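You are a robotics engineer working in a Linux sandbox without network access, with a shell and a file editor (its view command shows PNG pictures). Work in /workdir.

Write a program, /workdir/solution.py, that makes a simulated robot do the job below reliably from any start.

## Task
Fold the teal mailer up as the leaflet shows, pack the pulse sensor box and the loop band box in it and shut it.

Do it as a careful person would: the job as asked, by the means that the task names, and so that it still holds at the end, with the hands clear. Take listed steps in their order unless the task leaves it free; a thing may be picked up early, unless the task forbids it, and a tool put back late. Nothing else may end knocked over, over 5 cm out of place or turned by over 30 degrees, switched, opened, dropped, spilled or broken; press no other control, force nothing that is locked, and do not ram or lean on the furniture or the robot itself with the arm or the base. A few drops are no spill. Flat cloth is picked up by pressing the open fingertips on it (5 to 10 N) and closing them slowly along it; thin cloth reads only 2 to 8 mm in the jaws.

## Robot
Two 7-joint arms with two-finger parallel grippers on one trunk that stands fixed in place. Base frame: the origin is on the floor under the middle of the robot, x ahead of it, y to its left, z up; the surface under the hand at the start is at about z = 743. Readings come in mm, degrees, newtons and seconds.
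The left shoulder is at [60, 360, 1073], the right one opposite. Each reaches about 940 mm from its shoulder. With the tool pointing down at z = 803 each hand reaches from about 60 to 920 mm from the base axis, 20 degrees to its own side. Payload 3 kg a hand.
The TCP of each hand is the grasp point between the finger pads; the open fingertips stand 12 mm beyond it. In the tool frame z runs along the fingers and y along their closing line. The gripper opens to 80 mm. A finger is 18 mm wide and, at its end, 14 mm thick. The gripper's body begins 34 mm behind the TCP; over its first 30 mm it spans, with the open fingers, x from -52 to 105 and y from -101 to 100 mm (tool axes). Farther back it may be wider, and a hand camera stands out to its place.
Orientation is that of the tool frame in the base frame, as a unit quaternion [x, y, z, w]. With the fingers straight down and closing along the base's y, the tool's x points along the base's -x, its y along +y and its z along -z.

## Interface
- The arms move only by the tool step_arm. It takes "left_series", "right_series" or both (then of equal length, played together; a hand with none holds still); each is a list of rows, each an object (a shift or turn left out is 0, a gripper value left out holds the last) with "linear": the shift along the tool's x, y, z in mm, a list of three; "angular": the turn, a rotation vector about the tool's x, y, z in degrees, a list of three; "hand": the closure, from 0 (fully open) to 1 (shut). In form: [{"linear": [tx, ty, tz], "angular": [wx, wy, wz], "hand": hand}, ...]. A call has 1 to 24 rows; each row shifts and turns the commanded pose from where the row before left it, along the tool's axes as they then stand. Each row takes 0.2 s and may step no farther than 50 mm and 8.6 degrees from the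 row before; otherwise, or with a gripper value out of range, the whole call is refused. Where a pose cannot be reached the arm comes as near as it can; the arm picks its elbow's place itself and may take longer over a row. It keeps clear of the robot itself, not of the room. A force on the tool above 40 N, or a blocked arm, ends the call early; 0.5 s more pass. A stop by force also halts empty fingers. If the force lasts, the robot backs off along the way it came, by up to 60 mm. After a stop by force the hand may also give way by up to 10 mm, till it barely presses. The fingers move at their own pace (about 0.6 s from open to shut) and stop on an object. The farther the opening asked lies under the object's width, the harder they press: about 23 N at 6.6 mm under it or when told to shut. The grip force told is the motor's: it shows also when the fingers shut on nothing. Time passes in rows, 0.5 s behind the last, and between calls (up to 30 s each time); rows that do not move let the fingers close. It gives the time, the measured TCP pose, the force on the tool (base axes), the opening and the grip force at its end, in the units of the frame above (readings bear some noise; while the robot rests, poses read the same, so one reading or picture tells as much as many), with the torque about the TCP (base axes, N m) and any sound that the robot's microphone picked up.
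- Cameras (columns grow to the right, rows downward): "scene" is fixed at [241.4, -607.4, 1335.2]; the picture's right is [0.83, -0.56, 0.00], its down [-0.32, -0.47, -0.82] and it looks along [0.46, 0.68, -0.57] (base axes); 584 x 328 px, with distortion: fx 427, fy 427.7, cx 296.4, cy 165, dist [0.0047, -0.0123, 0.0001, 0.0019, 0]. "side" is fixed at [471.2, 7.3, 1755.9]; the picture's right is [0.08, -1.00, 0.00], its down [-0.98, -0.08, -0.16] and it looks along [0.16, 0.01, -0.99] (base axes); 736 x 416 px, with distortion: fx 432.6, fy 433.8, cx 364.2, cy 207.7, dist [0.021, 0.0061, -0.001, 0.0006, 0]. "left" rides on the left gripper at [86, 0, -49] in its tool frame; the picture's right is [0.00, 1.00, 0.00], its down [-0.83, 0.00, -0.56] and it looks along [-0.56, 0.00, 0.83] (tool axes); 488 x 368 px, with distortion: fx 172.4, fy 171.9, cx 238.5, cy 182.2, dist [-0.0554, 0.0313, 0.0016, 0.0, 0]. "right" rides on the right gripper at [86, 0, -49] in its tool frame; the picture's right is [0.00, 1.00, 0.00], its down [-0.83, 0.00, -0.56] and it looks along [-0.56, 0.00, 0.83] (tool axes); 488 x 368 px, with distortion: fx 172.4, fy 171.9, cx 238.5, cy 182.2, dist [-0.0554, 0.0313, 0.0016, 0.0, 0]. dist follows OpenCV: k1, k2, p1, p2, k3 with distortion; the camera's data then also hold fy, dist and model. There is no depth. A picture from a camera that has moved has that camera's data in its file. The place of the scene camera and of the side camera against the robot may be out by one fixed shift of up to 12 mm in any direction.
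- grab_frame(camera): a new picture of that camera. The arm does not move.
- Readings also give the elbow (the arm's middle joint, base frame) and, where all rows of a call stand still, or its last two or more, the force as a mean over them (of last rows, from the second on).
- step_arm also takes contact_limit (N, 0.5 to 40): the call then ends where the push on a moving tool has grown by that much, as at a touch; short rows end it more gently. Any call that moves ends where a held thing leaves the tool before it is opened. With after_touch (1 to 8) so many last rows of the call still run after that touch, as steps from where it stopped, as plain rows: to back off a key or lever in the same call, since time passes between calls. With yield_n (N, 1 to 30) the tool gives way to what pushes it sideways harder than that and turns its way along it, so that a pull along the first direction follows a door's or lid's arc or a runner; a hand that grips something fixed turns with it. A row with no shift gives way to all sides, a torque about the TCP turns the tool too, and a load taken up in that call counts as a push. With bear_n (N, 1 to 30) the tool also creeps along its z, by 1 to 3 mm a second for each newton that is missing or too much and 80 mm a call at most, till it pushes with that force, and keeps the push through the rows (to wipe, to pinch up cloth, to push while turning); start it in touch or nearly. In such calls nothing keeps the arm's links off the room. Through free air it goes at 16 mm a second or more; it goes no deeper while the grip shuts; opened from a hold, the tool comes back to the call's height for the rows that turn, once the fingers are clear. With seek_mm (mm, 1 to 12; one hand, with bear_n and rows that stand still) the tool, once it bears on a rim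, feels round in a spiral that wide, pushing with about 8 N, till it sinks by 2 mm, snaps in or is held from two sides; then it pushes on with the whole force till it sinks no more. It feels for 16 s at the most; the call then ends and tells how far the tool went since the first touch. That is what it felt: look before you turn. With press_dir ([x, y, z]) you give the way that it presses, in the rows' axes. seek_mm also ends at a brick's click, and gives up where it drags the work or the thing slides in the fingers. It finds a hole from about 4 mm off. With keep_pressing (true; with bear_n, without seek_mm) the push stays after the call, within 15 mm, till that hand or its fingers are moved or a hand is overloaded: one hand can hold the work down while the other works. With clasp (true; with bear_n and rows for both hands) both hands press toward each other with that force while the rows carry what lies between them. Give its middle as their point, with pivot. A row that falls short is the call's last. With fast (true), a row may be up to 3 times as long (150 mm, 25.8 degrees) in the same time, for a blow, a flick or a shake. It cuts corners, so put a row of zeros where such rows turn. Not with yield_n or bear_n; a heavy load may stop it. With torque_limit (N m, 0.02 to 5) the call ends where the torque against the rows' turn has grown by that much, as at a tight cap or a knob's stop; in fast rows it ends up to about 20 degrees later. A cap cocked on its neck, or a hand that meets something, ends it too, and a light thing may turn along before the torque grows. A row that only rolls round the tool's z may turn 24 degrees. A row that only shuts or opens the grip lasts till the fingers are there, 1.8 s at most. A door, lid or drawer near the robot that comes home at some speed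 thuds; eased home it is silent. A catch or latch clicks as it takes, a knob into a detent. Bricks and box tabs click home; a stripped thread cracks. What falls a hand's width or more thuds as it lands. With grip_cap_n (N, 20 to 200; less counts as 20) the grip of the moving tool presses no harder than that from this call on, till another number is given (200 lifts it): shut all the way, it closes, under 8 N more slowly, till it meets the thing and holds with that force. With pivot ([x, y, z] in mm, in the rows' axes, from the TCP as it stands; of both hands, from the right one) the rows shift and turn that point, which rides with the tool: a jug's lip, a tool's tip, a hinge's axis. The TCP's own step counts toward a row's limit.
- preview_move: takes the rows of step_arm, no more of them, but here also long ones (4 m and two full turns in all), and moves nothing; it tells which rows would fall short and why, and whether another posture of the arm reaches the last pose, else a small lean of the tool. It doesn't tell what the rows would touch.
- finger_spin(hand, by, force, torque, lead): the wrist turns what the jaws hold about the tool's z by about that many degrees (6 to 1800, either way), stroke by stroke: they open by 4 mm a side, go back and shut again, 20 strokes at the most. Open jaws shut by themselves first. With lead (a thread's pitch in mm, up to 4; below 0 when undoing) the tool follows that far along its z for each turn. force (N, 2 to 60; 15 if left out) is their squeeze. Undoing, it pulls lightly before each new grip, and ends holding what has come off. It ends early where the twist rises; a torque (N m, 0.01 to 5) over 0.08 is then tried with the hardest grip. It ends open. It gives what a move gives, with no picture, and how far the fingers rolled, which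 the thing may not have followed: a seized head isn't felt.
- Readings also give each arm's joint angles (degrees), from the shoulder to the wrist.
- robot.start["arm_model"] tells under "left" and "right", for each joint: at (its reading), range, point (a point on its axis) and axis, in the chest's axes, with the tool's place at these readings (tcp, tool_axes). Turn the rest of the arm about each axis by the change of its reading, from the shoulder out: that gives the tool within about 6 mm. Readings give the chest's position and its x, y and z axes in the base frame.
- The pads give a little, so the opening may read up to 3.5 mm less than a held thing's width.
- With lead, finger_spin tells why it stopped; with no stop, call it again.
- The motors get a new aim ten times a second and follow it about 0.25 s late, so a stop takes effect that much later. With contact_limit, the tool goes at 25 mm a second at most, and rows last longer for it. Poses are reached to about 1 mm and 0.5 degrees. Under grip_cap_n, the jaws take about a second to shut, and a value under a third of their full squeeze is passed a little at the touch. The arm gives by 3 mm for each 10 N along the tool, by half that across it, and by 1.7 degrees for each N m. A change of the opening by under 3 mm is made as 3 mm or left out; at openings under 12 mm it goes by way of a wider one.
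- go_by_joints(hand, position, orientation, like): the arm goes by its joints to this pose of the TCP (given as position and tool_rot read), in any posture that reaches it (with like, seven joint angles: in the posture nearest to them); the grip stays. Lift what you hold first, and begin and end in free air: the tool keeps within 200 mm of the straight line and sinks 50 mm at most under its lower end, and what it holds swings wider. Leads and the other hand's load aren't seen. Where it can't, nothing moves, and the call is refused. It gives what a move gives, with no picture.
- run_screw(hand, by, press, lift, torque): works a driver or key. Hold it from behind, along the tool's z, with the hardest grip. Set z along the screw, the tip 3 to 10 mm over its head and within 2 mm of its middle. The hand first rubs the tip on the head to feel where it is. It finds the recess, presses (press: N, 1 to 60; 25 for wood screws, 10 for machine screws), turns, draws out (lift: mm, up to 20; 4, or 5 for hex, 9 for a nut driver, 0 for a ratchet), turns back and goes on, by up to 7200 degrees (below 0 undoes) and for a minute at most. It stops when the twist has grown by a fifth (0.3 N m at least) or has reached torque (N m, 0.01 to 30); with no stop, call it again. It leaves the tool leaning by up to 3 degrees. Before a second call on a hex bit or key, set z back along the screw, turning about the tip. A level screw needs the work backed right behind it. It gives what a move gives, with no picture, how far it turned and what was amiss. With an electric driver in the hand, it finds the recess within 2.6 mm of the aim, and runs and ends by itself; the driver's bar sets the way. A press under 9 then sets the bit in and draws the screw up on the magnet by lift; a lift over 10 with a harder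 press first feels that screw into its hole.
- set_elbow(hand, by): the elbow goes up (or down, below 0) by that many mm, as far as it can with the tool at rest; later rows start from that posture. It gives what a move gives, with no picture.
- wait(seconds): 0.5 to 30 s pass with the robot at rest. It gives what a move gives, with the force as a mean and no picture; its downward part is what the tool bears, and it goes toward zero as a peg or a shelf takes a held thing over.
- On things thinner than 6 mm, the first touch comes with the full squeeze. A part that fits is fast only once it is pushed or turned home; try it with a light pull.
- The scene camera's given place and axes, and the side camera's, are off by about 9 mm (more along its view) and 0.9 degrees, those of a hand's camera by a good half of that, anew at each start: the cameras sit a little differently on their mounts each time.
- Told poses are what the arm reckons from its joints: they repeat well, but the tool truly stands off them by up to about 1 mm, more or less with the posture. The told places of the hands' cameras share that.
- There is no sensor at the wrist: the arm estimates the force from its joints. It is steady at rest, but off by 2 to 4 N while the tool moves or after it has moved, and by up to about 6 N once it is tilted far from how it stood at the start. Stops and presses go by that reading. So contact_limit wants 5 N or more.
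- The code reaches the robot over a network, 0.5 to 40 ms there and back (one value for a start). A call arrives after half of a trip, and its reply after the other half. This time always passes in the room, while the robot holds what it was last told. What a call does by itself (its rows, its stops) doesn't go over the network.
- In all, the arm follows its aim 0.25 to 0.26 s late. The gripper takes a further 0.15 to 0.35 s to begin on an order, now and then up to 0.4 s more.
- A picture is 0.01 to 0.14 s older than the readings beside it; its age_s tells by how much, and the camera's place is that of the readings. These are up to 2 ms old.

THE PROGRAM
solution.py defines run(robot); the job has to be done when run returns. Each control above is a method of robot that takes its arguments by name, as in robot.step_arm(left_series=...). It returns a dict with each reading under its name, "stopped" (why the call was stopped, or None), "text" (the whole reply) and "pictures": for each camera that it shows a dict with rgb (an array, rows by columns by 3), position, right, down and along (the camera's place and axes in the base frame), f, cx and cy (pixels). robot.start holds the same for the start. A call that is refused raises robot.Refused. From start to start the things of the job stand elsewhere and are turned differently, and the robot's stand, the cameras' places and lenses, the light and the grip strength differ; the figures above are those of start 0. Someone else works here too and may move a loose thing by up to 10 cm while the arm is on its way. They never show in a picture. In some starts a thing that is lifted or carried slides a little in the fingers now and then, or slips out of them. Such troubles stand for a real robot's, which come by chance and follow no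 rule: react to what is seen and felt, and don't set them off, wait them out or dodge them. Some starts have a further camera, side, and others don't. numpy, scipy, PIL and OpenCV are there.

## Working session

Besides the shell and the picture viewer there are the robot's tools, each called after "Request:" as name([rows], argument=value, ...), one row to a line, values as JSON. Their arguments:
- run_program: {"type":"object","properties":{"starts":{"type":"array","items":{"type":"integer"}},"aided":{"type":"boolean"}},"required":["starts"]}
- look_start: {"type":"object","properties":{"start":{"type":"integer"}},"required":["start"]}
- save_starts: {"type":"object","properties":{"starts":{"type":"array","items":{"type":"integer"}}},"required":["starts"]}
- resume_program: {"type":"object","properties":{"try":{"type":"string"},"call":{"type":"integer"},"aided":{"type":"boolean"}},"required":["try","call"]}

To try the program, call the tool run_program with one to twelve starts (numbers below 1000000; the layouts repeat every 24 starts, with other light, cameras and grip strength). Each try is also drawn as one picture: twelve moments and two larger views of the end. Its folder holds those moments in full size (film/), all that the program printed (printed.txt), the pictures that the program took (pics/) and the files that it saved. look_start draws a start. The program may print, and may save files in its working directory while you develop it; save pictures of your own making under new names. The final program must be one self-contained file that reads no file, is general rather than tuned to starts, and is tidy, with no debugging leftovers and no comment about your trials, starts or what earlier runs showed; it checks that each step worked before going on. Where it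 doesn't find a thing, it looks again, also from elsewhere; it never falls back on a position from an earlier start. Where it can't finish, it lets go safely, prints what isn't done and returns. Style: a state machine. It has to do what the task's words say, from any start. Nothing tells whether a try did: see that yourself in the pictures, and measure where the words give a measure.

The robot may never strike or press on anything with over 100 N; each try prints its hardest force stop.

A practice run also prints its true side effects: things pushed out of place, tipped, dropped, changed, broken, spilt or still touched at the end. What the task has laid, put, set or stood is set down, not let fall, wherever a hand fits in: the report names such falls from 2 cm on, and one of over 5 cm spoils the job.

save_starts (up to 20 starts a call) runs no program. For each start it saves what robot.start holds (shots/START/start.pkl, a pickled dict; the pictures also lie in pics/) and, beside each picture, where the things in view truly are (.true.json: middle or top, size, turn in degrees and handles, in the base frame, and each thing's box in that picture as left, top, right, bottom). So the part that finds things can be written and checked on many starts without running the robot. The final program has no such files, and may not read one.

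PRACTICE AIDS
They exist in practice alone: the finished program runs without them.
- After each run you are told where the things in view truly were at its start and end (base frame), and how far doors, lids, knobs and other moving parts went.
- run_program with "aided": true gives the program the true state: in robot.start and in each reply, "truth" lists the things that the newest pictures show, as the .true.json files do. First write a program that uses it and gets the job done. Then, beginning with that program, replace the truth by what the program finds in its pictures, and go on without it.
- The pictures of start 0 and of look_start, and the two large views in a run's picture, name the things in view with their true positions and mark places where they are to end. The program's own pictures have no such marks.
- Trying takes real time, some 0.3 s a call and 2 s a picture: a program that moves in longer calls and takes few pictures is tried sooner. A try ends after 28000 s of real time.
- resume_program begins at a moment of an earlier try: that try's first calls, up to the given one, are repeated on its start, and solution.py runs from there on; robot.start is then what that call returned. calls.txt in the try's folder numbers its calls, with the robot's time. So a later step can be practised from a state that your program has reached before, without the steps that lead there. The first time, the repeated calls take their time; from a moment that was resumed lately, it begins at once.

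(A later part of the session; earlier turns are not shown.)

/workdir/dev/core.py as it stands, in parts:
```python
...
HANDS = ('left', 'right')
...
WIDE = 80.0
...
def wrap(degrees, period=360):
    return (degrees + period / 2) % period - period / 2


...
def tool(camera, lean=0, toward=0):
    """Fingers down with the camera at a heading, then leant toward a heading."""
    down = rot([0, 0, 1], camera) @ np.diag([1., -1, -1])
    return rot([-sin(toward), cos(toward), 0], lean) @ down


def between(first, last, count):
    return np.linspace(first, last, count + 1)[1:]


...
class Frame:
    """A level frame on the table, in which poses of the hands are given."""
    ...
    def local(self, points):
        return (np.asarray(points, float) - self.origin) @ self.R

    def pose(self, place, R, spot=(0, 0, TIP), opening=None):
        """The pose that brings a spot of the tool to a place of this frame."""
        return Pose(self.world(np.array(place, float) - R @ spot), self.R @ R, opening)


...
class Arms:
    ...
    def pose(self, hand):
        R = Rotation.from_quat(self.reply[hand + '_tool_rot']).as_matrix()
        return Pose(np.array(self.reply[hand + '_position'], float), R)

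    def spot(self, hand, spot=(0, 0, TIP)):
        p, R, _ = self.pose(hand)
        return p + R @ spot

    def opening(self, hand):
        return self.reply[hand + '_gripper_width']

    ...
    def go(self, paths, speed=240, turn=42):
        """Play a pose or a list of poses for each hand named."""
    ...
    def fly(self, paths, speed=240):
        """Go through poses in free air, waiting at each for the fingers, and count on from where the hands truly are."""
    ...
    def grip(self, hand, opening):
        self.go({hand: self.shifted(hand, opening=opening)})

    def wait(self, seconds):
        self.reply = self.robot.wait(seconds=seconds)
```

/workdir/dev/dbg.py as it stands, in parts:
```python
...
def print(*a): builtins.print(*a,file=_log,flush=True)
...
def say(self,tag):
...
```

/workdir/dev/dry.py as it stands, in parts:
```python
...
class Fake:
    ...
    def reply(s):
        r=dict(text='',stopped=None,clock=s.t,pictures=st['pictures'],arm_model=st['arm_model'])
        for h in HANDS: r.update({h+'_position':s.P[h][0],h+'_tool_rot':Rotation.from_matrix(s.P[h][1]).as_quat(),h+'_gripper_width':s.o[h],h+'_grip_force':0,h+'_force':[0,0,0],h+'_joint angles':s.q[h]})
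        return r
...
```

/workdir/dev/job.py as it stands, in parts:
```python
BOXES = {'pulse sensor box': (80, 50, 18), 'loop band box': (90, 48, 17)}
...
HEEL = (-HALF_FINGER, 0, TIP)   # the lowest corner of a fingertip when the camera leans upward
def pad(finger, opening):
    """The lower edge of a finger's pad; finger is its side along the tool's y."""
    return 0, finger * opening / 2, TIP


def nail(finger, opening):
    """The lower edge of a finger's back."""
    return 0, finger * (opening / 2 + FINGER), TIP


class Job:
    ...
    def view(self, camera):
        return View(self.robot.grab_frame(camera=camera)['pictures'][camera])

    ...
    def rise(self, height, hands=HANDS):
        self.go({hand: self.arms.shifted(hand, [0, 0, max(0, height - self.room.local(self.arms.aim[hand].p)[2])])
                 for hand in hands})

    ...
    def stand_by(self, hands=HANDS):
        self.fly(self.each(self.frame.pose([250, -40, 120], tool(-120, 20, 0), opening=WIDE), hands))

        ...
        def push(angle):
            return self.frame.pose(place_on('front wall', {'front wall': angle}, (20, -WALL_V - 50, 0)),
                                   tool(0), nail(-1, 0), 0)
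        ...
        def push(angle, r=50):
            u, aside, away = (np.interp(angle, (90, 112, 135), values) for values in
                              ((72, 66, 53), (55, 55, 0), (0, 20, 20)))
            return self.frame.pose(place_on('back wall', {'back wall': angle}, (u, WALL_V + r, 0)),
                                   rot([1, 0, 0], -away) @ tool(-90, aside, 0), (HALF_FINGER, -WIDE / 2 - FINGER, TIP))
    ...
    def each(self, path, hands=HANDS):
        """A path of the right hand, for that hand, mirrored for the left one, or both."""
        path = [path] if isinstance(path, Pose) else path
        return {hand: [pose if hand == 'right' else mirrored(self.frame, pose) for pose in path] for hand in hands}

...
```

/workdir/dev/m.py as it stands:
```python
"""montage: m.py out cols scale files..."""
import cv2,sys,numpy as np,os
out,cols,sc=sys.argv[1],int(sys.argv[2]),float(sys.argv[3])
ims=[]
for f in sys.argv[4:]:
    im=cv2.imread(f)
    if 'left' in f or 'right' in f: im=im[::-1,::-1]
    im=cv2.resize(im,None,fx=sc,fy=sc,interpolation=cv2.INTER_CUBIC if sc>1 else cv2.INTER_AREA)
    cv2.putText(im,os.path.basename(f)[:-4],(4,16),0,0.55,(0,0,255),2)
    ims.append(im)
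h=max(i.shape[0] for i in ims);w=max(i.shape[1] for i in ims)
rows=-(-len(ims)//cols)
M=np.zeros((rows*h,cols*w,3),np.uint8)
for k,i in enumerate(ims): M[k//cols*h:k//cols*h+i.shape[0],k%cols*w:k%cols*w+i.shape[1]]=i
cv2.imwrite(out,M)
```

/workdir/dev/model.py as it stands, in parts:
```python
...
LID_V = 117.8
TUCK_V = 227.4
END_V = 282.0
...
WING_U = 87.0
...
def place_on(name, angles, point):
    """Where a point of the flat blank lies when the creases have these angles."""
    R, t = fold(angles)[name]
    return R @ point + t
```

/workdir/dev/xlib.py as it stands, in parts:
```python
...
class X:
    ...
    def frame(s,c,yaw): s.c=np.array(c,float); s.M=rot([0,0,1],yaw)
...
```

```bash
cd /workdir; cat > dev/e3.py <<'E'
def pack(self):
    A=self.arms; A.aim={h:A.pose(h) for h in HANDS}
    def pinch(u, w, opening):
        return {'right':self.frame.pose([u, 0, w], tool(-90), opening=opening)}
    u=self.frame.local(A.spot('right'))[0]
    def S(t): self.say(f"{t} {A.reply['right_force'][2]} {A.opening('right')} "+' '.join(str(self.robot.T['right '+n]['now']) for n in ('outer wall','wall top','inner wall'))+str(set(A.reply)-K or ''))
    K=set(A.reply)
    self.go(pinch(u,22,10)); S('p'); A.grip('right',0); print(list(A.reply)); print(A.reply['text']); S('shut')
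    for w in (18,15,12,9,7): self.go(pinch(u,w,0),speed=5); S(w)
    for o in (7,10,13,16): A.grip('right',o); S(o)
    for w in (12,14,16,18):
        self.go(pinch(u,w,16),speed=5); A.grip('right',0); S('shut'); A.grip('right',16); S('open')
    self.go(pinch(u,30,16),speed=15); S('up')
    return 'next'
Job.pack=pack
E
dev/mk e3.py 057_start0 pack
```

```text
resume 057_start0 call 183
```

Request:
resume_program(try="057_start0", call=169, aided=true)

```text
start 0: the program ran to its end; ended at 444 s after 24 calls; force stops 0; side effects: member box left inner is still touched; picture: runs/059_start0/film.png
truly, at the start (base frame, mm): teal mailer middle [568.0, 10.0, 745.0], turned -70.0 degrees; pulse sensor box middle [747.0, 370.0, 752.0], turned -172.0 degrees; teal mailer inside top [572.0, 12.0, 746.0], turned -70.0 degrees; loop band box middle [621.0, -292.0, 752.0], turned -76.0 degrees; teal mailer right front ear middle [527.0, -131.0, 745.0], turned to -0.0 degrees (shut 90.0, open 0.0); teal mailer right outer wall middle [611.0, -111.0, 745.0], turned to -0.0 degrees (shut 90.0, open 0.0); teal mailer right wall top middle [622.0, -143.0, 745.0], turned to 0.0 degrees (shut 90.0, open 0.0); teal mailer left inner wall middle [502.0, 195.0, 745.0], turned to 0.0 degrees (shut 90.0, open 0.0); teal mailer right inner wall middle [633.0, -174.0, 745.0], turned to 0.0 degrees (shut 90.0, open 0.0); teal mailer front wall middle [486.0, -18.0, 745.0], turned to 0.0 degrees (shut 90.0, open 0.0); teal mailer left wall top middle [514.0, 164.0, 745.0], turned to 0.0 degrees (shut 90.0, open 0.0); teal mailer left outer wall middle [525.0, 132.0, 745.0], turned to -0.0 degrees (shut 90.0, open 0.0); teal mailer left front ear middle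 [447.0, 95.0, 745.0], turned to -0.0 degrees (shut 90.0, open 0.0); teal mailer right back ear middle [689.0, -74.0, 745.0], turned to 0.0 degrees (shut 90.0, open 0.0); teal mailer left back ear middle [609.0, 152.0, 745.0], turned to 0.0 degrees (shut 90.0, open 0.0); teal mailer back wall middle [650.0, 40.0, 745.0], turned to -0.0 degrees (shut 90.0, open 0.0)
truly, at the end (base frame, mm): teal mailer middle [541.0, -70.0, 745.0], turned -91.0 degrees; pulse sensor box middle [555.0, 421.0, 752.0], turned 180.0 degrees; teal mailer inside top [545.0, -70.0, 746.0], turned -91.0 degrees; loop band box middle [539.0, -467.0, 752.0], turned 0.0 degrees; teal mailer right inner wall middle [539.0, -161.0, 776.0], turned to 91.8 degrees (shut 90.0, open 0.0); teal mailer right outer wall middle [539.0, -168.0, 776.0], turned to 89.5 degrees (shut 90.0, open 0.0); teal mailer left wall top middle [544.0, 34.0, 806.0], turned to 89.0 degrees (shut 90.0, open 0.0); teal mailer right wall top middle [539.0, -165.0, 806.0], turned to 87.5 degrees (shut 90.0, open 0.0); teal mailer left inner wall middle [543.0, 1.0, 806.0], turned to 11.1 degrees (shut 90.0, open 0.0); teal mailer left outer wall middle [544.0, 33.0, 775.0], turned to 81.5 degrees (shut 90.0, open 0.0); teal mailer right front ear middle [506.0, -164.0, 775.0], turned to 89.5 degrees (shut 90.0, open 0.0); teal mailer left front ear middle [511.0, 26.0, 775.0], turned to 88.6 degrees (shut 90.0, open 0.0); teal mailer left back ear middle [576.0, 25.0, 775.0], turned to 88.6 degrees (shut 90.0, open 0.0); teal mailer left lid wing middle [604.0, 38.0, 862.0], turned to 0.0 degrees (shut 90.0, open 0.0); teal mailer right lid wing middle [599.0, -181.0, 862.0], turned to 0.0 degrees (shut 90.0, open 0.0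); teal mailer front wall middle [484.0, -68.0, 775.0], turned to 88.1 degrees (shut 90.0, open 0.0)
truly, parts that move: teal mailer right front ear turns from 90 (shut) to 0 (open) degrees: -0 at the start, -0 to 89.8 on the way, 89.5 at the end; teal mailer right outer wall turns from 90 (shut) to 0 (open) degrees: -0 at the start, -0 to 90.2 on the way, 89.5 at the end; teal mailer right wall top turns from 90 (shut) to 0 (open) degrees: 0 at the start, 0 to 91.8 on the way, 87.5 at the end; teal mailer left inner wall turns from 90 (shut) to 0 (open) degrees: 0 at the start, 0 to 11.6 on the way, 11.1 at the end; teal mailer right inner wall turns from 90 (shut) to 0 (open) degrees: 0 at the start, 0 to 111.8 on the way, 91.8 at the end; teal mailer front wall turns from 90 (shut) to 0 (open) degrees: 0 at the start, 0 to 88.1 on the way, 88.1 at the end; teal mailer left wall top turns from 90 (shut) to 0 (open) degrees: 0 at the start, 0 to 89 on the way, 89 at the end; teal mailer left outer wall turns from 90 (shut) to 0 (open) degrees: -0 at the start, -0 to 89.1 on the way, 81.5 at the end
```

```bash
cd /workdir; dev/log | cut -c1-600
```

```text
# 059_start0
183 == pack t=412 at [540. -72.] -91 llag 161.7,40.6,-82.0 rlag -162.4,40.0,-97.7 rgrip 20.1/9N | moved 2,-2,-0 y0 t0 | F84 B84 lf89 lb89 lo84 lt87 li11 rf90 rb90? ro90 rt82 ri84
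184 p 0.2 13.3 90.2 69.8 104.6 rgrip 13.3/12N | rt70 ri105
['stopped', 'text', 'clock', 'left_position', 'left_tool_rot', 'left_force', 'left_mean force', 'left_wrist_torque', 'left_gripper_width', 'left_grip_force', 'left_joint angles', 'left_elbow', 'right_position', 'right_tool_rot', 'right_force', 'right_mean force', 'right_wrist_torque', 'right_gripper_width', 'right_grip_force', 'right_joint angles', 'right_elbow', "right joints allow a turn about the tool's z of", 'chest position', 'chest axes', 'truth', 'pictures']
clock: 415.6
left_position: [538.6, 19.0, 793.6]
left_tool_rot: [0.008, 0.94, -0.34, -0.001]
left_force: [-1.3, 0.4, 0.0]
left_mean force: [-1.35, 0.41, -0.05]
left_wrist_torque: [-0.36, 0.06, 0.15]
left_gripper_width: 70.0
left_grip_force: 0.3
left_joint angles: [-16.9, 46.7, 49.1, 125.9, 36.0, 7.4, -18.7]
left_elbow: [334.0, 377.9, 1250.3]
right_position: [537.7, -163.6, 777.3]
right_tool_rot: [0.009, 1.0, -0.001, 0.001]
right_force: [-1.1, -0.4, 0.1]
right_mean force: [-0.96, -0.32, 0.36]
right_wrist_torque: [0.0, -0.33, 0.02]
right_gripper_width: 9.2
right_grip_force: 22.9
right_joint angles: [19.7, 27.3, 2.2, 132.5, -3.3, 20.1, 25.9]
right_elbow: [264.1, -283.0, 1316.2]
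right joints allow a turn about the tool's z of: [140.0, -280.0]
chest position: [0.1, 0.2, 1072.9]
chest axes: [[1.0, 0.0, 0.0], [0.0, 1.0, 0.0], [0.0, 0.0, 1.0]]
185 shut 0.1 9.2 90.0 68.2 111.8{'right_mean force', 'left_mean force'} rgrip 9.2/23N | moved -3,1,-0 y0 t0 | rt68 ri112
186 18 9.6 9.2 90.0 68.2 111.7 rlag 0.2,-0.6,3.8 rgrip 9.2/23N | moved -3,1,-0 y0 t0 | 
187 15 17.1 9.2 90.1 68.6 111.4 rlag 0.2,-0.5,6.7 rgrip 9.2/23N | moved -3,1,-0 y0 t0 | 
188 12 21.4 9.2 90.0 76.6 103.7 rlag -0.5,0.4,8.2 rgrip 9.2/23N | moved -3,1,-0 y0 t0 | rt77 ri104
  ! 189 heard: click, click
189 9 25.1 9.5 90.2 81.3 99.1{'heard'} rlag -0.7,0.3,10.5 rgrip 9.5/23N | moved -3,1,-0 y0 t0 | F87 B87 rt81 ri99
190 7 29.1 9.5 90.0 82.3 98.1 rlag -0.8,0.7,11.5 rgrip 9.5/23N | moved -3,1,-0 y0 t0 | 
191 7 0.8 9.5 89.8 82.6 97.8{'right_mean force', 'left_mean force'} rgrip 9.5/9N | moved -3,2,-0 y0 t0 | 
192 10 1.0 9.9 89.6 82.3 97.5{'right_mean force', 'left_mean force'} rgrip 9.9/2N | moved -3,2,-0 y0 t0 | ri98
193 13 3.5 12.9 89.6 82.3 97.0{'right_mean force', 'left_mean force'} | moved -3,2,-0 y0 t0 | 
194 16 0.9 16.0 89.6 82.3 97.0{'right_mean force', 'left_mean force'} | moved -3,2,-0 y0 t0 | 
196 shut 13.1 9.5 89.6 90.6 89.8{'right_mean force', 'left_mean force'} rlag -1.0,1.6,5.5 rgrip 9.5/23N | moved -4,2,-0 y0 t0 | rt91 ri90
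197 open 1.8 16.3 89.5 89.4 89.9{'right_mean force', 'left_mean force'} | moved -4,2,-0 y0 t0 | 
199 shut 8.8 9.5 89.6 90.1 90.4{'right_mean force', 'left_mean force'} rlag -1.0,1.4,3.6 rgrip 9.5/24N | moved -4,2,-0 y0 t0 | 
200 open 2.0 16.3 89.5 88.9 90.4{'right_mean force', 'left_mean force'} | moved -4,2,-0 y0 t0 | B88 rt89
202 shut 5.2 9.5 90.0 89.5 91.0{'right_mean force', 'left_mean force'} rlag 0.1,0.4,1.7 rgrip 9.5/23N | moved -2,2,-0 y0 t0 | lo82 lt89
203 open 1.0 16.3 89.5 88.3 91.0{'right_mean force', 'left_mean force'} | moved -2,1,-0 y0 t0 | 
205 shut 3.0 9.5 89.7 88.5 92.0{'right_mean force', 'left_mean force'} rgrip 9.5/24N | moved -2,1,-0 y0 t0 | ri92
206 open 3.6 16.3 89.6 88.2 91.8{'right_mean force', 'left_mean force'} | moved -2,1,-0 y0 t0 | 
207 up -1.7 16.3 89.5 87.5 91.8 rlag 0.9,-0.7,-0.2 | moved -2,1,-0 y0 t0 | 
207 == next t=444 at [540. -72.] -91 | moved -2,1,-0 y0 t0 | F88 B88 lf89 lb89 lo82 lt89 li11 rf90 rb90? ro90 rt88 ri92
```

```bash
cd /workdir
dev/rep core.py <<'E'
        self.table = 755
=====
        self.table = 755
        self.clicks = 0
#####
            fault = self.reply['stopped'] or
=====
            self.clicks += str(self.reply.get('heard')).count('click')
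            fault = self.reply['stopped'] or
E
dev/rep job.py <<'E'
            self.go(self.each([push(128, WIDE), push(128, 58), push(120, 58), push(120, 36), push(95, 36)], [worker]), speed=40)
=====
            self.go(self.each([push(128, WIDE), push(128, 60), push(120, 60), push(120, 44), push(95, 44)], [worker]), speed=40)
#####
push(70, 36), [worker]
=====
push(68, 44), [worker]
#####
[push(70, 24), push(78, 24), push(78, 13), push(110, 13)]
=====
[push(68, 32), push(78, 32), push(78, 18), push(110, 18)]
#####
            self.view(hand)
            for pose in ((58, 55, 10, 46), (63, 36, 3, 38), (72, 27, 0, 28), (80, 25, 0, 20), (86, 25, 0, 14), (91, 25, 0, 8)):
                self.go(self.each(pinch(*pose), [hand]), speed=12, turn=15)
                self.say('pinch')
            self.view(hand)
            self.arms.grip(hand, 40)
=====
            self.go(self.each([pinch(58, 55, 10, 46), pinch(63, 36, 3, 38), pinch(72, 22, 0, 28), pinch(77, 21, 0, 23),
                               pinch(83, 22, 0, 17), pinch(90, 23, 0, 10), pinch(95, 23, 0, 0)], [hand]), speed=12, turn=15)
            self.arms.wait(1)
            self.say('pinch')
            self.arms.grip(hand, 7)
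            self.say('eased')
            for opening in (7, 0):
                self.go(self.each([pinch(95 - opening / 2, w, 0, opening) for w in (19, 9)], [hand]), speed=8)
                self.say(f"pressed {self.arms.reply[hand + '_force'][2]}")
            self.go(self.each(pinch(95, 19, 0, 0), [hand]), speed=25)
            self.arms.grip(hand, 40)
#####
    def pick_box(self, hand, name, box):
        """Take a box by the upper half of its long sides, a little toward the camera from its middle."""
        box = Frame(*box.origin, wrap(box.yaw, 180))
        self.fly({hand: [box.pose([-8, 0, w], tool(180), opening=WIDE) for w in (90, 30)]})
        self.go({hand: box.pose([-8, 0, 8], tool(180))}, speed=50)
        self.arms.grip(hand, BOXES[name][1] - 4)
        self.arms.wait(0.5)
        self.rise(100, [hand])

    def pack(self):
        for name, hand in zip(BOXES, HANDS):
            self.pick_box(hand, name, self.find_box(name))
            self.say('picked')
            self.fly(self.each([self.frame.pose([u, v, w], tool(-90))
                                for u, v, w in ((200, -25, 90), (35, -25, 90), (35, -5, 80))], [hand]))
            self.go(self.each(self.frame.pose([35, -3, 19], tool(-90)), [hand]), speed=60)
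            self.say('down')
            self.arms.grip(hand, BOXES[name][1] + 8)
            self.go(self.each(self.frame.pose([35, -15, 85], tool(-90)), [hand]))
            self.stand_by([hand])
        self.view('side')
        self.look()
        return 'fold_wings'

    def clamp_side(self, hand):
        """Take a finished side wall between the fingers and press it on the table."""
        def clamp(w, opening):
            return self.frame.pose([95, -8, w], tool(-90), opening=opening)
        self.fly(self.each([clamp(85, 40), clamp(22, 40), clamp(22, 0)], [hand]))
        self.go(self.each(clamp(11, 0), [hand]), speed=10)

    def fold_wings(self):
        def sweep(angle, r=43):
            place = place_on('right lid wing', {**self.angles, 'right lid wing': angle}, (WING_U + r, 170, 0))
            return self.frame.pose(place, tool(180, 80, 0), nail(-1, 40), 40)

        def pinch(u, gap, opening):
            return self.frame.pose(place_on('lid', self.angles, (u, 170, -gap)), tool(180, 80, 0), pad(1, opening), opening)

        for worker, helper in (HANDS, HANDS[::-1]):
            self.clamp_side(helper)
            self.fly(self.each([sweep(-8, 90), sweep(-12)], [worker]))
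            self.say('ready')
            for a in between(0, 90, 3):
                self.go(self.each([sweep(a - 15), sweep(a)], [worker]), speed=30)
                self.say('swept')
            self.go(self.each(pinch(57, 9, 40), [worker]), speed=30)
            self.say('in')
            self.go(self.each([pinch(57, 4, 25), pinch(57, 0, 9)], [worker]), speed=5)
            self.say('pinched')
            self.arms.wait(25)
            self.go(self.each([pinch(57, 5, 40), pinch(57, 8, WIDE)], [worker]), speed=20)
            self.say('open')
            self.go(self.each(pinch(170, 8, WIDE), [worker]))
            self.arms.grip(helper, 40)
            self.rise(100)
            self.stand_by()
            self.view('side')
            self.look()
        return 'shut_lid'

    def shut_lid(self):
        def hold(w):
            return self.frame.pose([94, 0, w], tool(180, 65, 0), HEEL, 64)

        def on_edge(lid, tuck, press):
            angles = {**self.angles, 'lid': lid, 'tuck flap': tuck}
            place = place_on('tuck flap', angles, (-10, END_V, 0)) + [0, 6, -press]
            return {'right': self.frame.pose(place, tool(0), pad(1, WIDE), WIDE)}

        def on_face(lid, tuck, d, shift=(0, 0, 0)):
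            angles = {**self.angles, 'lid': lid, 'tuck flap': tuck}
            return {'right': self.frame.pose(place_on('tuck flap', angles, (-10, TUCK_V + d, 0)) + shift, tool(0), pad(1, WIDE))}

        lid, tuck = self.angles['lid'], self.angles['tuck flap']
        self.fly(self.each([hold(85), hold(69)], ['left']))
        self.go(self.each(hold(60), ['left']), speed=8)
        self.rise(260, ['right'])
        self.fly(on_edge(lid, tuck, -20))
        self.say('=above')
        for a, b, press in ((0, 0, 2.5), (4, 1.5, 3), (8, 4, 3.5), (8, 10, 5), (6, 25, 3), (4, 45, 2), (2, 70, 1), (2, 88, 1)):
            self.go(on_edge(lid + a, tuck + b, press), speed=15)
            self.say(f"edge {self.arms.reply['right_force']}")
        for a in ((10, 98, 48), (25, 102, 48), (40, 104, 48), (52, 106, 48), (58, 107, 45), (63, 107, 39)):
            self.go(on_face(*a), speed=30)
            self.say(f"face {self.arms.reply['right_force']}")
        self.view('right')
        for v, w in ((-50, 74), (-56, 71), (-62, 67), (-64, 64)):
            self.go({'right': self.frame.pose([-10, v, w], tool(0), pad(1, WIDE))}, speed=10)
            self.say(f"down {self.arms.reply['right_force']}")
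        self.arms.wait(10)
        self.rise(110)
        self.stand_by()
        self.view('side')
        self.view('scene')
        self.look()
        return 'check'
E
cat > /tmp/t.py <<'E'
exec(open('/workdir/dev/chk.py').read())
for a in ((52,106,48),(58,107,45),(63,107,39)):
    an={'back wall':88,'lid':a[0],'tuck flap':a[1]}
    P=place_on('tuck flap',an,(0,TUCK_V+a[2],0)); H=place_on('lid',an,(0,LID_V,0)); T=place_on('lid',an,(0,TUCK_V,0))
    print(a,P,'tip',place_on('tuck flap',an,(0,END_V,0)),'corner',T,'lid under rear',np.interp(P[1]+80,[T[1],H[1]],[T[2],H[2]]).round(1))
E
python3 /tmp/t.py
dev/mk 058_start0 pack; A="{'front wall':88,'back wall':88,'right wall top':90,'left wall top':90,'right inner wall':90,'left inner wall':90}" python3 dev/dry.py 2>/dev/null | cut -c1-200
```

```text
(52, 106, 48) [  0.  -46.3  90.1] tip [  0. -49.  84.] corner [  0.  -24.5 134.5] lid under rear 85.7
(58, 107, 45) [  0.  -46.9  81.6] tip [  0.  -49.7  72.4] corner [  0.  -31.5 125.4] lid under rear 81.8
(63, 107, 39) [  0.  -46.9  78.2] tip [  0.  -50.1  62.9] corner [  0.  -36.6 117.3] lid under rear 78.7
resume 058_start0 call 183
pack go(each(frame.pose([35, -3, 19], tool(-90)), [hand   | lbody-lo:3 lbody-lt:3 lbody-li:3
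pack arms.grip(hand, BOXES[name][1] + 8)   | lbody-lo:3 lbody-lt:3 lfinger-li:4 lbody-li:3
pack go(each(frame.pose([35, -3, 19], tool(-90)), [hand   | rbody-ro:3 rbody-rt:3 rbody-ri:3
pack arms.grip(hand, BOXES[name][1] + 8)   | rbody-ro:3 rbody-rt:3 rbody-ri:3
clamp_side fly(each([clamp(85, 40), clamp(22, 40), clamp(22,    | rfinger-rf:0 rfinger-ro:-3 rfinger-ri:-4
clamp_side go(each(clamp(11, 0), [hand]), speed=10)   | rfinger-rf:0 rfinger-ro:-3 rfinger-ri:-4 rbody-ro:-5 rbody-rt:-5 rbody-ri:-5 rbody-rf:0
fold_wings go(each([sweep(a - 15), sweep(a)], [worker]), spee   | lfinger-lw:-5
fold_wings go(each([sweep(a - 15), sweep(a)], [worker]), spee   | lbody-lw:-5
fold_wings go(each(pinch(57, 9, 40), [worker]), speed=30)   | lbody-lw:-21 lblock-lw:-13 lcam-lw:0
fold_wings go(each([pinch(57, 4, 25), pinch(57, 0, 9)], [work   | lbody-lw:-21 lblock-lw:-17 lcam-lw:0 lfinger-L:2 lfinger-lw:2
fold_wings go(each([pinch(57, 5, 40), pinch(57, 8, WIDE)], [w   | lbody-lw:-21 lblock-lw:-16 lcam-lw:0
fold_wings go(each(pinch(170, 8, WIDE), [worker]))   | lbody-lw:0
fold_wings arms.grip(helper, 40)   | rbody-rf:0 rbody-ro:-5 rbody-rt:-5 rbody-ri:-5
clamp_side fly(each([clamp(85, 40), clamp(22, 40), clamp(22,    | lfinger-lf:0 lfinger-lo:-3 lfinger-li:-4
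clamp_side go(each(clamp(11, 0), [hand]), speed=10)   | lfinger-lf:0 lfinger-lo:-3 lfinger-li:-4 lbody-lo:-5 lbody-lt:-5 lbody-li:-5 lbody-lf:0
fold_wings go(each([sweep(a - 15), sweep(a)], [worker]), spee   | rfinger-rw:-5
fold_wings go(each([sweep(a - 15), sweep(a)], [worker]), spee   | rbody-rw:-5
fold_wings go(each(pinch(57, 9, 40), [worker]), speed=30)   | rbody-rw:-21 rblock-rw:-13 rcam-rw:0
fold_wings go(each([pinch(57, 4, 25), pinch(57, 0, 9)], [work   | rbody-rw:-21 rblock-rw:-17 rcam-rw:0 rfinger-L:2 rfinger-rw:2
fold_wings go(each([pinch(57, 5, 40), pinch(57, 8, WIDE)], [w   | rbody-rw:-21 rblock-rw:-16 rcam-rw:0
fold_wings go(each(pinch(170, 8, WIDE), [worker]))   | rbody-rw:0
fold_wings arms.grip(helper, 40)   | lbody-lf:0 lbody-lo:-5 lbody-lt:-5 lbody-li:-5
shut_lid fly(each([hold(85), hold(69)], ['left']))   | lbody-lw:-9 lfinger-lw:3
shut_lid go(each(hold(60), ['left']), speed=8)   | lfinger-lw:3 lbody-lw:-6 lfinger-lf:-1 lfinger-lb:-1 lfinger-lo:-1 lfinger-li:1
shut_lid go(on_edge(lid + a, tuck + b, press), speed=15)   | rfinger-T:4
shut_lid go(on_edge(lid + a, tuck + b, press), speed=15)   | rfinger-T:-3
shut_lid go(on_edge(lid + a, tuck + b, press), speed=15)   | rfinger-T:-2
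shut_lid go(on_edge(lid + a, tuck + b, press), speed=15)   | rbody-T:-5
shut_lid go(on_face(*a), speed=30)   | rbody-T:-18 rblock-T:-2 rcam-T:3
shut_lid go(on_face(*a), speed=30)   | rbody-T:-21 rfinger-T:0 rfinger-L:0
shut_lid go(on_face(*a), speed=30)   | rfinger-L:-7 rfinger-T:-5 rbody-T:-21 rbody-L:-9
shut_lid go(on_face(*a), speed=30)   | rfinger-L:-6 rbody-L:-21 rbody-T:-21
shut_lid go(on_face(*a), speed=30)   | rfinger-L:-1 rbody-L:-21 rbody-T:-21
shut_lid go(on_face(*a), speed=30)   | rfinger-L:-1 rbody-L:-21 rbody-T:-21
shut_lid go({'right': frame.pose([-10, v, w], tool(0), pad(   | rfinger-L:0 rbody-L:-21 rbody-T:-21
shut_lid go({'right': frame.pose([-10, v, w], tool(0), pad(   | rbody-L:-19 rbody-T:-18
shut_lid go({'right': frame.pose([-10, v, w], tool(0), pad(   | rbody-L:-19 rbody-T:-15
shut_lid go({'right': frame.pose([-10, v, w], tool(0), pad(   | rbody-L:-19 rbody-T:-11
rise go({hand: arms.shifted(hand, [0, 0, max(0, height    | lfinger-lw:4 lbody-lw:-9 rbody-L:-17 rbody-T:-17
stand_by fly(each(frame.pose([250, -40, 120], tool(-120, 20   | rbody-L:-17 rbody-T:-17 rbody-rw:-8
90? lo90? lt70? li109? rf90? 
262 == check t=178 at [540. -72.] -91 | F86? B85? lf90? lb90? lo90? lt70? li109? rf90? rb9
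```

```bash
cd /workdir; dev/mk 056_start0 roll_sides
```

```text
resume 056_start0 call 155
```

Request:
resume_program(try="056_start0", call=155, aided=true)

```text
start 0: the program ran to its end; ended at 621 s after 97 calls; force stops 1, the hardest at 48 N; side effects: member box lid is still touched; member box left roll is still touched; member box flap is still touched; picture: runs/060_start0/film.png
truly, at the start (base frame, mm): teal mailer middle [568.0, 10.0, 745.0], turned -70.0 degrees; pulse sensor box middle [747.0, 370.0, 752.0], turned -172.0 degrees; teal mailer inside top [572.0, 12.0, 746.0], turned -70.0 degrees; loop band box middle [621.0, -292.0, 752.0], turned -76.0 degrees; teal mailer right front ear middle [527.0, -131.0, 745.0], turned to -0.0 degrees (shut 90.0, open 0.0); teal mailer right outer wall middle [611.0, -111.0, 745.0], turned to -0.0 degrees (shut 90.0, open 0.0); teal mailer right wall top middle [622.0, -143.0, 745.0], turned to 0.0 degrees (shut 90.0, open 0.0); teal mailer left inner wall middle [502.0, 195.0, 745.0], turned to 0.0 degrees (shut 90.0, open 0.0); teal mailer right inner wall middle [633.0, -174.0, 745.0], turned to 0.0 degrees (shut 90.0, open 0.0); teal mailer front wall middle [486.0, -18.0, 745.0], turned to 0.0 degrees (shut 90.0, open 0.0); teal mailer left wall top middle [514.0, 164.0, 745.0], turned to 0.0 degrees (shut 90.0, open 0.0); teal mailer left outer wall middle [525.0, 132.0, 745.0], turned to -0.0 degrees (shut 90.0, open 0.0); teal mailer left front ear middle [447.0, 95.0, 745.0], turned to -0.0 degrees (shut 90.0, open 0.0); teal mailer right back ear middle [689.0, -74.0, 745.0], turned to 0.0 degrees (shut 90.0, open 0.0); teal mailer left back ear middle [609.0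, 152.0, 745.0], turned to 0.0 degrees (shut 90.0, open 0.0); teal mailer back wall middle [650.0, 40.0, 745.0], turned to -0.0 degrees (shut 90.0, open 0.0)
truly, at the end (base frame, mm): teal mailer middle [571.0, -72.0, 745.0], turned -90.0 degrees; pulse sensor box middle [572.0, -37.0, 755.0], turned -179.0 degrees; teal mailer inside top [575.0, -72.0, 746.0], turned -90.0 degrees; loop band box middle [579.0, -106.0, 755.0], turned 3.0 degrees; teal mailer left wall top middle [572.0, 23.0, 806.0], turned to 84.1 degrees (shut 90.0, open 0.0); teal mailer tuck flap middle [576.0, -72.0, 911.0], turned to 81.8 degrees (shut 90.0, open 0.0); teal mailer left lid wing middle [594.0, 9.0, 855.0], turned to 103.1 degrees (shut 90.0, open 0.0); teal mailer left outer wall middle [572.0, 26.0, 776.0], turned to 89.6 degrees (shut 90.0, open 0.0); teal mailer left inner wall middle [572.0, 19.0, 777.0], turned to 95.2 degrees (shut 90.0, open 0.0); teal mailer lid middle [615.0, -72.0, 860.0], turned to 11.7 degrees (shut 90.0, open 0.0); teal mailer left back ear middle [603.0, 23.0, 774.0], turned to 89.5 degrees (shut 90.0, open 0.0); teal mailer left front ear middle [540.0, 23.0, 774.0], turned to 89.5 degrees (shut 90.0, open 0.0); teal mailer right lid wing middle [593.0, -160.0, 855.0], turned to 88.9 degrees (shut 90.0, open 0.0); teal mailer back wall middle [627.0, -73.0, 776.0], turned to 90.9 degrees (shut 90.0, open 0.0); teal mailer front wall middle [515.0, -72.0, 775.0], turned to 89.5 degrees (shut 90.0, open 0.0); teal mailer right wall top middle [571.0, -168.0, 807.0], turned to 80.3 degrees (shut 90.0, open 0.0)
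truly, parts that move: teal mailer right front ear turns from 90 (shut) to 0 (open) degrees: -0 at the start, -0 to 134.9 on the way, 89.5 at the end; teal mailer right outer wall turns from 90 (shut) to 0 (open) degrees: -0 at the start, -2.5 to 90.4 on the way, 89.6 at the end; teal mailer right wall top turns from 90 (shut) to 0 (open) degrees: 0 at the start, -0.1 to 80.9 on the way, 80.3 at the end; teal mailer left inner wall turns from 90 (shut) to 0 (open) degrees: 0 at the start, 0 to 105.7 on the way, 95.2 at the end; teal mailer right inner wall turns from 90 (shut) to 0 (open) degrees: 0 at the start, 0 to 109.9 on the way, 99 at the end; teal mailer front wall turns from 90 (shut) to 0 (open) degrees: 0 at the start, 0 to 89.5 on the way, 89.5 at the end; teal mailer left wall top turns from 90 (shut) to 0 (open) degrees: 0 at the start, -0.2 to 96.1 on the way, 84.1 at the end; teal mailer left outer wall turns from 90 (shut) to 0 (open) degrees: -0 at the start, -2.3 to 90.4 on the way, 89.6 at the end
```

```bash
cd /workdir; dev/log | cut -c1-170 | tail -n +6
```

```text
160 over | moved 3,-1,-0 y0 t0 | lt61 rt56 ri17
161 level | moved 3,0,-0 y0 t0 | lf91 lb90 lo90 lt78 rf90 rb90 ro90 rt74
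165 pinch rgrip 9.2/23N | lf88 lb88 lo82 lt88 li12 rt70 ri110
166 eased rgrip 9.2/7N | 
  ! 167 heard: click, click
167 pressed 17.9 rlag -0.6,0.3,9.6 rgrip 9.5/8N | F88 B88 rt81 ri100
168 pressed 20.7 rgrip 9.5/23N | 
170 open rlag -0.4,0.1,1.4 | lt89
  ! 174 stopped in row 1 (left hand): the held thing left the tool; the commanded pose is now the measured one
176 pinch lgrip 9.2/22N | lo90 lt74 li106
177 eased lgrip 9.5/7N | 
  ! 178 heard: click, click
178 pressed 19.7 llag 1.3,1.3,10.0 lgrip 9.5/8N | lt81 li99
179 pressed 22.4 lgrip 9.5/23N | 
181 open | 
185 == pack t=447 at [537. -72.] -91 | F89 B89 lf90 lb90 lo90 lt81 li98 rf90 rb90 ro90 rt80 ri99
190 picked lgrip 49.0/11N | 
192 down lgrip 49.0/11N | 
200 picked rgrip 46.9/11N | 
202 down rgrip 46.9/10N | 
206 == fold_wings t=480 at [537. -72.] -91 | F89 B89 lf90 lb90 lo90 lt81 li98 rf90 rb90 ro90 rt80 ri99
209 ready rlag 0.0,0.9,9.3 rgrip 9.5/23N | 
210 swept llag -1.5,0.4,-0.1 rgrip 9.5/23N | L4 lw22
211 swept rgrip 9.5/23N | moved 1,1,1 y0 t1 | lw56
212 swept llag -1.1,-0.4,0.9 rgrip 9.5/23N | moved 1,1,1 y0 t1 | L1 lw86
213 in llag 1.0,-0.9,-0.1 rgrip 9.5/24N | moved 1,2,-0 y0 t0 | L-2 lw136
214 pinched lgrip 7.5/2N rgrip 9.5/24N | L1 lw172
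216 open rlag -0.8,2.0,8.5 rgrip 9.5/23N | moved -0,2,-0 y0 t0 | B91 lw103
224 ready llag 0.8,0.8,9.9 lgrip 9.5/23N | moved 0,29,-0 y0 t0 | L-1
225 swept lgrip 9.5/23N | moved 0,29,-0 y0 t0 | 
226 swept lgrip 9.5/23N rlag 1.6,0.5,-0.0 | moved 1,29,-0 y0 t0 | L2 lf90 lb90 rw22
227 swept lgrip 9.5/23N rlag 2.5,0.7,-0.3 | moved 0,30,2 y0 t1 | rw74
228 in llag -3.1,1.9,9.5 lgrip 10.5/23N rlag 10.6,4.0,2.5 rgrip 41.1/2N | moved -5,38,6 y5 t3 | rw114
229 pinched llag -0.7,2.2,8.7 lgrip 9.9/22N | moved -3,35,-0 y3 t0 | L-1 rw137
231 open llag 0.4,2.4,7.6 lgrip 9.5/23N | moved -1,33,-0 y1 t0 | B88 L-3 lt84 li97 rw149
236 == shut_lid t=592 at [571. -72.] -90 | F89 B89 lf90 lb90 lo90 lt84 li95 lw103 rf90 rb90 ro90 rt80 ri99 rw89
240 =above llag -0.2,0.6,4.8 | F90 B89 lf90 lb90 lo90 lt84 li95 lw103 rf90? rb90? ro89 rt80 ri99? rw89
241 edge [-0.5, -1.1, 5.3] rlag -0.4,-0.2,2.0 | 
242 edge [1.0, -2.5, 4.8] | L2
243 edge [-0.3, -2.1, 5.7] | B90 L6
244 edge [0.0, -3.3, 7.4] rlag -0.7,-0.8,3.5 | L8 T2
245 edge [-2.0, -2.3, 7.2] | L10
246 edge [-4.0, -4.2, 17.0] rlag -0.8,-0.8,8.1 | L12 T9
247 edge [-2.2, -2.0, 7.2] rlag -0.7,-0.7,1.3 | L2 T67
248 edge [-2.4, -1.6, 3.8] | T87
249 face [0.2, -0.7, 5.5] | L9 T97
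250 face [0.4, -0.5, 2.7] rlag -1.9,-0.4,-0.1 | L2 T78
251 face [0.2, -5.1, 27.3] rlag -1.8,3.7,12.3 | L11 T80
  ! 252 stops so far: 1, the hardest at 48 N | stopped in row 3 (right hand): the force on the tool passed its limit at 48 N (the readings are from after the stop); the c
Trouble('a move ended early: stopped in row 3 (right hand): the force on the tool passed its limit at 48 N (the readings are from after the stop); the commanded pose is n
252 ABORT | 
[  6.  37.  16. 117.  90.  52.  29.] [ 13.  23.  18. 121. -16.  34. -48.]
```

```bash
cd /workdir; dev/rep job.py <<'E'
    def clamp_side(self, hand):
        """Take a finished side wall between the fingers and press it on the table."""
        def clamp(w, opening):
            return self.frame.pose([95, -34, w], tool(-90, 14, -90), opening=opening)
        self.fly(self.each([clamp(85, 40), clamp(34, 40), clamp(34, 0)], [hand]))
        self.go(self.each(clamp(27, 0), [hand]), speed=10)

    def shut_lid(self):
        def hold(w):
            return self.frame.pose([94, 0, w], tool(180, 65, 0), HEEL, 64)

        def on_tuck(lid, tuck, d, opening, shift=(0, 0, 0)):
            angles = {**self.angles, 'lid': lid + 90 - self.angles['back wall'], 'tuck flap': tuck}
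            place = place_on('tuck flap', angles, (-10, TUCK_V + d, 0)) + shift
            return self.frame.pose(place, tool(0, max(0, lid - 36), -90), pad(1, opening), opening)

        def on_edge(lid, tuck, press):
            return on_tuck(lid, tuck, END_V - TUCK_V, 64, (0, 6, -press))

        def on_lid(lid):
            place = place_on('lid', {**self.angles, 'lid': lid + 90 - self.angles['back wall']}, (-10, TUCK_V - 35, 0))
            return self.frame.pose(place, tool(0), pad(-1, 60), 60)

        lid, tuck = self.angles['lid'] + self.angles['back wall'] - 90, self.angles['tuck flap']
        self.fly(self.each([hold(85), hold(69)], ['left']))
        self.go(self.each(hold(60), ['left']), speed=8)
        self.rise(260, ['right'])
        self.fly({'right': on_edge(lid, tuck, -20)})
        self.say('=above')
        for a, b, press in ((0, 0, 3), (8, 4, 4), (3, 35, 7), (2, 55, 3), (2, 72, 1), (3, 88, 1)):
            self.go({'right': on_edge(lid + a, tuck + b, press)}, speed=15)
            self.say(f"edge {self.arms.reply['right_force']}")
        self.go({'right': on_tuck(lid + 5, 106, 48, 64)}, speed=30)
        self.arms.grip('right', 46)
        self.say('corner')
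        for a, d in ((18, 41), (36, 36), (46, 36), (54, 36), (60, 36), (66, 36)):
            self.go({'right': on_tuck(a, 107, d, 46)}, speed=30)
            self.say(f"face {self.arms.reply['right_force']}")
        self.view('right')
        for a in (68, 76, 84, 92):
            self.go({'right': on_lid(a)}, speed=15, turn=15)
            self.say(f"down {self.arms.reply['right_force']}")
        self.arms.wait(10)
        self.rise(110)
        self.stand_by()
        self.view('side')
        self.view('scene')
        self.look()
        return 'check'
E
dev/mk 060_start0 fold_wings
```

```text
resume 060_start0 call 206
```

Request:
resume_program(try="060_start0", call=206, aided=true)

```text
start 0: the program ran to its end; ended at 644 s after 58 calls; force stops 0; side effects: none; picture: runs/061_start0/film.png
truly, at the start (base frame, mm): teal mailer middle [568.0, 10.0, 745.0], turned -70.0 degrees; pulse sensor box middle [747.0, 370.0, 752.0], turned -172.0 degrees; teal mailer inside top [572.0, 12.0, 746.0], turned -70.0 degrees; loop band box middle [621.0, -292.0, 752.0], turned -76.0 degrees; teal mailer right front ear middle [527.0, -131.0, 745.0], turned to -0.0 degrees (shut 90.0, open 0.0); teal mailer right outer wall middle [611.0, -111.0, 745.0], turned to -0.0 degrees (shut 90.0, open 0.0); teal mailer right wall top middle [622.0, -143.0, 745.0], turned to 0.0 degrees (shut 90.0, open 0.0); teal mailer left inner wall middle [502.0, 195.0, 745.0], turned to 0.0 degrees (shut 90.0, open 0.0); teal mailer right inner wall middle [633.0, -174.0, 745.0], turned to 0.0 degrees (shut 90.0, open 0.0); teal mailer front wall middle [486.0, -18.0, 745.0], turned to 0.0 degrees (shut 90.0, open 0.0); teal mailer left wall top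 middle [514.0, 164.0, 745.0], turned to 0.0 degrees (shut 90.0, open 0.0); teal mailer left outer wall middle [525.0, 132.0, 745.0], turned to -0.0 degrees (shut 90.0, open 0.0); teal mailer left front ear middle [447.0, 95.0, 745.0], turned to -0.0 degrees (shut 90.0, open 0.0); teal mailer right back ear middle [689.0, -74.0, 745.0], turned to 0.0 degrees (shut 90.0, open 0.0); teal mailer left back ear middle [609.0, 152.0, 745.0], turned to 0.0 degrees (shut 90.0, open 0.0); teal mailer back wall middle [650.0, 40.0, 745.0], turned to -0.0 degrees (shut 90.0, open 0.0)
truly, at the end (base frame, mm): teal mailer middle [534.0, -106.0, 745.0], turned -88.0 degrees; pulse sensor box middle [539.0, -68.0, 755.0], turned -179.0 degrees; teal mailer inside top [538.0, -106.0, 746.0], turned -88.0 degrees; loop band box middle [541.0, -140.0, 755.0], turned 3.0 degrees; teal mailer right wall top middle [537.0, -201.0, 807.0], turned to 80.0 degrees (shut 90.0, open 0.0); teal mailer right lid wing middle [534.0, -189.0, 820.0], turned to 100.6 degrees (shut 90.0, open 0.0); teal mailer right front ear middle [506.0, -202.0, 774.0], turned to 89.5 degrees (shut 90.0, open 0.0); teal mailer right outer wall middle [538.0, -205.0, 776.0], turned to 89.6 degrees (shut 90.0, open 0.0); teal mailer right inner wall middle [537.0, -198.0, 777.0], turned to 99.3 degrees (shut 90.0, open 0.0); teal mailer right back ear middle [568.0, -200.0, 774.0], turned to 89.5 degrees (shut 90.0, open 0.0); teal mailer left wall top middle [531.0, -11.0, 807.0], turned to 81.8 degrees (shut 90.0, open 0.0); teal mailer left lid wing middle [529.0, -24.0, 820.0], turned to 101.1 degrees (shut 90.0, open 0.0); teal mailer left outer wall middle [531.0, -8.0, 776.0], turned to 89.6 degrees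 (shut 90.0, open 0.0); teal mailer left front ear middle [500.0, -12.0, 774.0], turned to 89.5 degrees (shut 90.0, open 0.0); teal mailer tuck flap middle [475.0, -108.0, 861.0], turned to 53.0 degrees (shut 90.0, open 0.0); teal mailer left inner wall middle [532.0, -15.0, 777.0], turned to 97.5 degrees (shut 90.0, open 0.0)
truly, parts that move: teal mailer right front ear turns from 90 (shut) to 0 (open) degrees: -0 at the start, -0 to 90 on the way, 89.5 at the end; teal mailer right outer wall turns from 90 (shut) to 0 (open) degrees: -0 at the start, -0 to 90.4 on the way, 89.6 at the end; teal mailer right wall top turns from 90 (shut) to 0 (open) degrees: 0 at the start, 0 to 80.8 on the way, 80 at the end; teal mailer left inner wall turns from 90 (shut) to 0 (open) degrees: 0 at the start, 0 to 105.7 on the way, 97.5 at the end; teal mailer right inner wall turns from 90 (shut) to 0 (open) degrees: 0 at the start, 0 to 109.9 on the way, 99.3 at the end; teal mailer front wall turns from 90 (shut) to 0 (open) degrees: 0 at the start, 0 to 91.3 on the way, 91.1 at the end; teal mailer left wall top turns from 90 (shut) to 0 (open) degrees: 0 at the start, 0 to 96.1 on the way, 81.8 at the end; teal mailer left outer wall turns from 90 (shut) to 0 (open) degrees: -0 at the start, -0 to 90.4 on the way, 89.6 at the end
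```

```bash
cd /workdir; dev/log | cut -c1-170 | sed 's/.grip 9.5.2.N//'
```

```text
# 061_start0
206 == fold_wings t=480 at [537. -72.] -91 | F89 B89 lf90 lb90 lo90 lt81 li98 rf90 rb90 ro90 rt80 ri99
209 ready rlag -0.2,0.7,5.7  | moved 2,2,-0 y0 t0 | 
210 swept  | B91 L3 lw23
211 swept  | moved 1,2,1 y0 t1 | lw57
212 swept llag 1.0,-0.3,0.1  | moved 1,2,1 y0 t1 | L2 lw89
213 in  | moved 2,2,-0 y-1 t0 | L-1 lw135
214 pinched lgrip 7.5/2N  | moved 1,2,-0 y0 t0 | L1 lw172
216 open rlag -0.5,1.0,4.7  | moved 1,2,-0 y-1 t0 | lw101
224 ready llag 0.7,0.1,6.4  | 
225 swept  rlag 1.3,1.0,0.3 | L4 rw22
226 swept  | moved 1,0,1 y0 t1 | rw56
227 swept  | moved 1,1,1 y0 t1 | rw89
228 in  | L-1 rw135
229 pinched llag 1.0,0.9,6.2  rgrip 7.1/7N | rw172
231 open  | rw101
236 == shut_lid t=590 at [539. -74.] -92 | F89 B91 lf90 lb90 lo90 lt82 li98 lw101 rf90 rb90 ro90 rt80 ri99 rw101
240 =above llag -1.7,1.3,4.9 | F90 B91 lf90 lb90 lo90 lt82 li98 lw101 rf90? rb90? ro89 rt80 ri99? rw101
241 edge [-0.2, -2.2, 5.4] rlag -0.0,0.3,2.6 | 
242 edge [1.4, -1.2, 4.9] | L9 T2
243 edge [-4.0, -3.0, 18.1] rlag 0.1,0.2,8.7 rgrip 65.3/2N | L11 T10
244 edge [-1.5, -0.3, 6.1] rlag 0.0,0.2,3.1 | L5 T51
245 edge [-3.0, 0.4, 4.2] rlag -0.2,-0.6,1.7 | T69
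246 edge [-1.7, -1.2, 3.7] | T86
248 corner rgrip 46.2/2N | L2 T108
249 face [0.0, -0.2, 5.9] rlag -0.4,0.9,2.5 rgrip 46.6/2N | L13 T105
250 face [1.1, 0.2, 5.4] rgrip 46.9/3N | L32
251 face [0.1, 1.4, 5.8] rlag -0.9,0.1,1.5 rgrip 46.9/2N | L42
252 face [1.2, -1.5, 4.0] rgrip 46.9/3N | L50
253 face [-2.1, -1.3, 7.0] rgrip 46.6/3N | L57
254 face [-0.6, 1.1, 5.0] rgrip 46.2/2N | L62 T107
256 down [1.4, -0.4, 2.9] | L66 T62
257 down [-0.3, -0.2, 4.5] rlag -0.9,-0.5,0.5 | L74
258 down [0.7, -0.2, 4.1] | L82
259 down [-3.5, -2.3, 14.5] rlag -0.8,0.0,5.0 | L86 T48
264 == check t=644 at [ 534. -106.] -88 | F91 B91 L54 T53 lf90 lb90 lo90 lt82 li98 lw101 rf90 rb90 ro90 rt80 ri99 rw101
```

```bash
cd /workdir; python3 dev/m.py view/a.png 1 2 runs/061_start0/pics/*right.png
```

```text
(no output)
```

View /workdir/view/a.png

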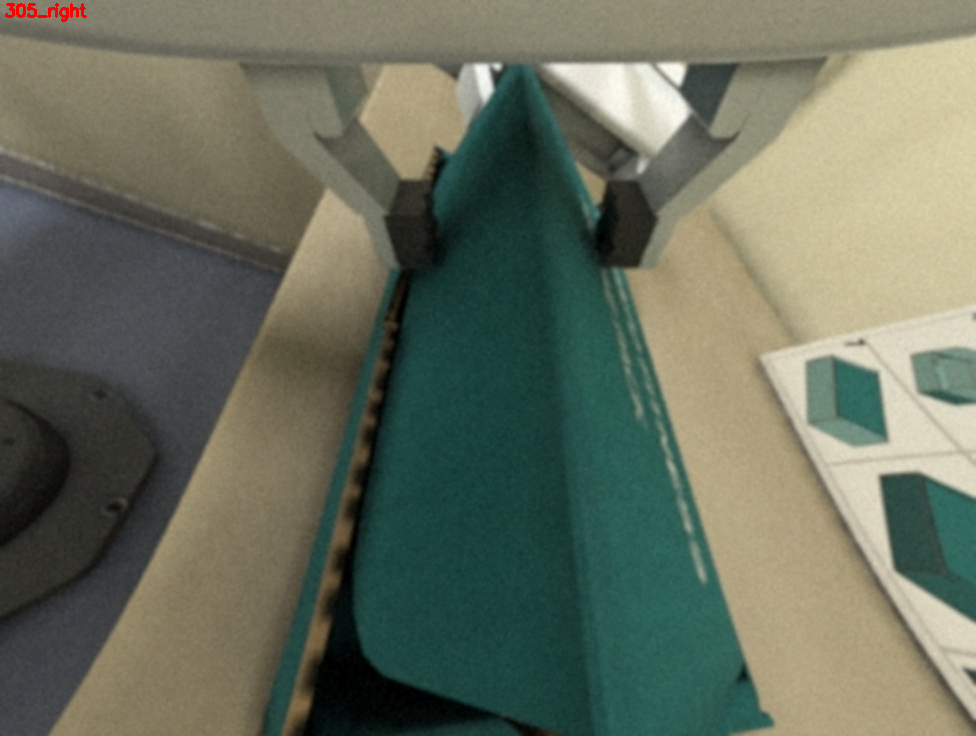

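```bash
cd /workdir; dev/rep job.py <<'E'
max(0, lid - 36)
=====
max(0, lid - 43)
#####
((18, 41), (36, 36), (46, 36), (54, 36), (60, 36), (66, 36)):
            self.go({'right': on_tuck(a, 107, d, 46)}, speed=30)
=====
((18, 41), (33, 37), (43, 36), (54, 36), (63, 36), (70, 36)):
            self.go({'right': on_tuck(a, 109, d, 46)}, speed=30)
#####
(68, 76, 84, 92)
=====
(73, 80, 86, 92, 96)
E
dev/mk 061_start0 shut_lid
```

```text
resume 061_start0 call 236
```

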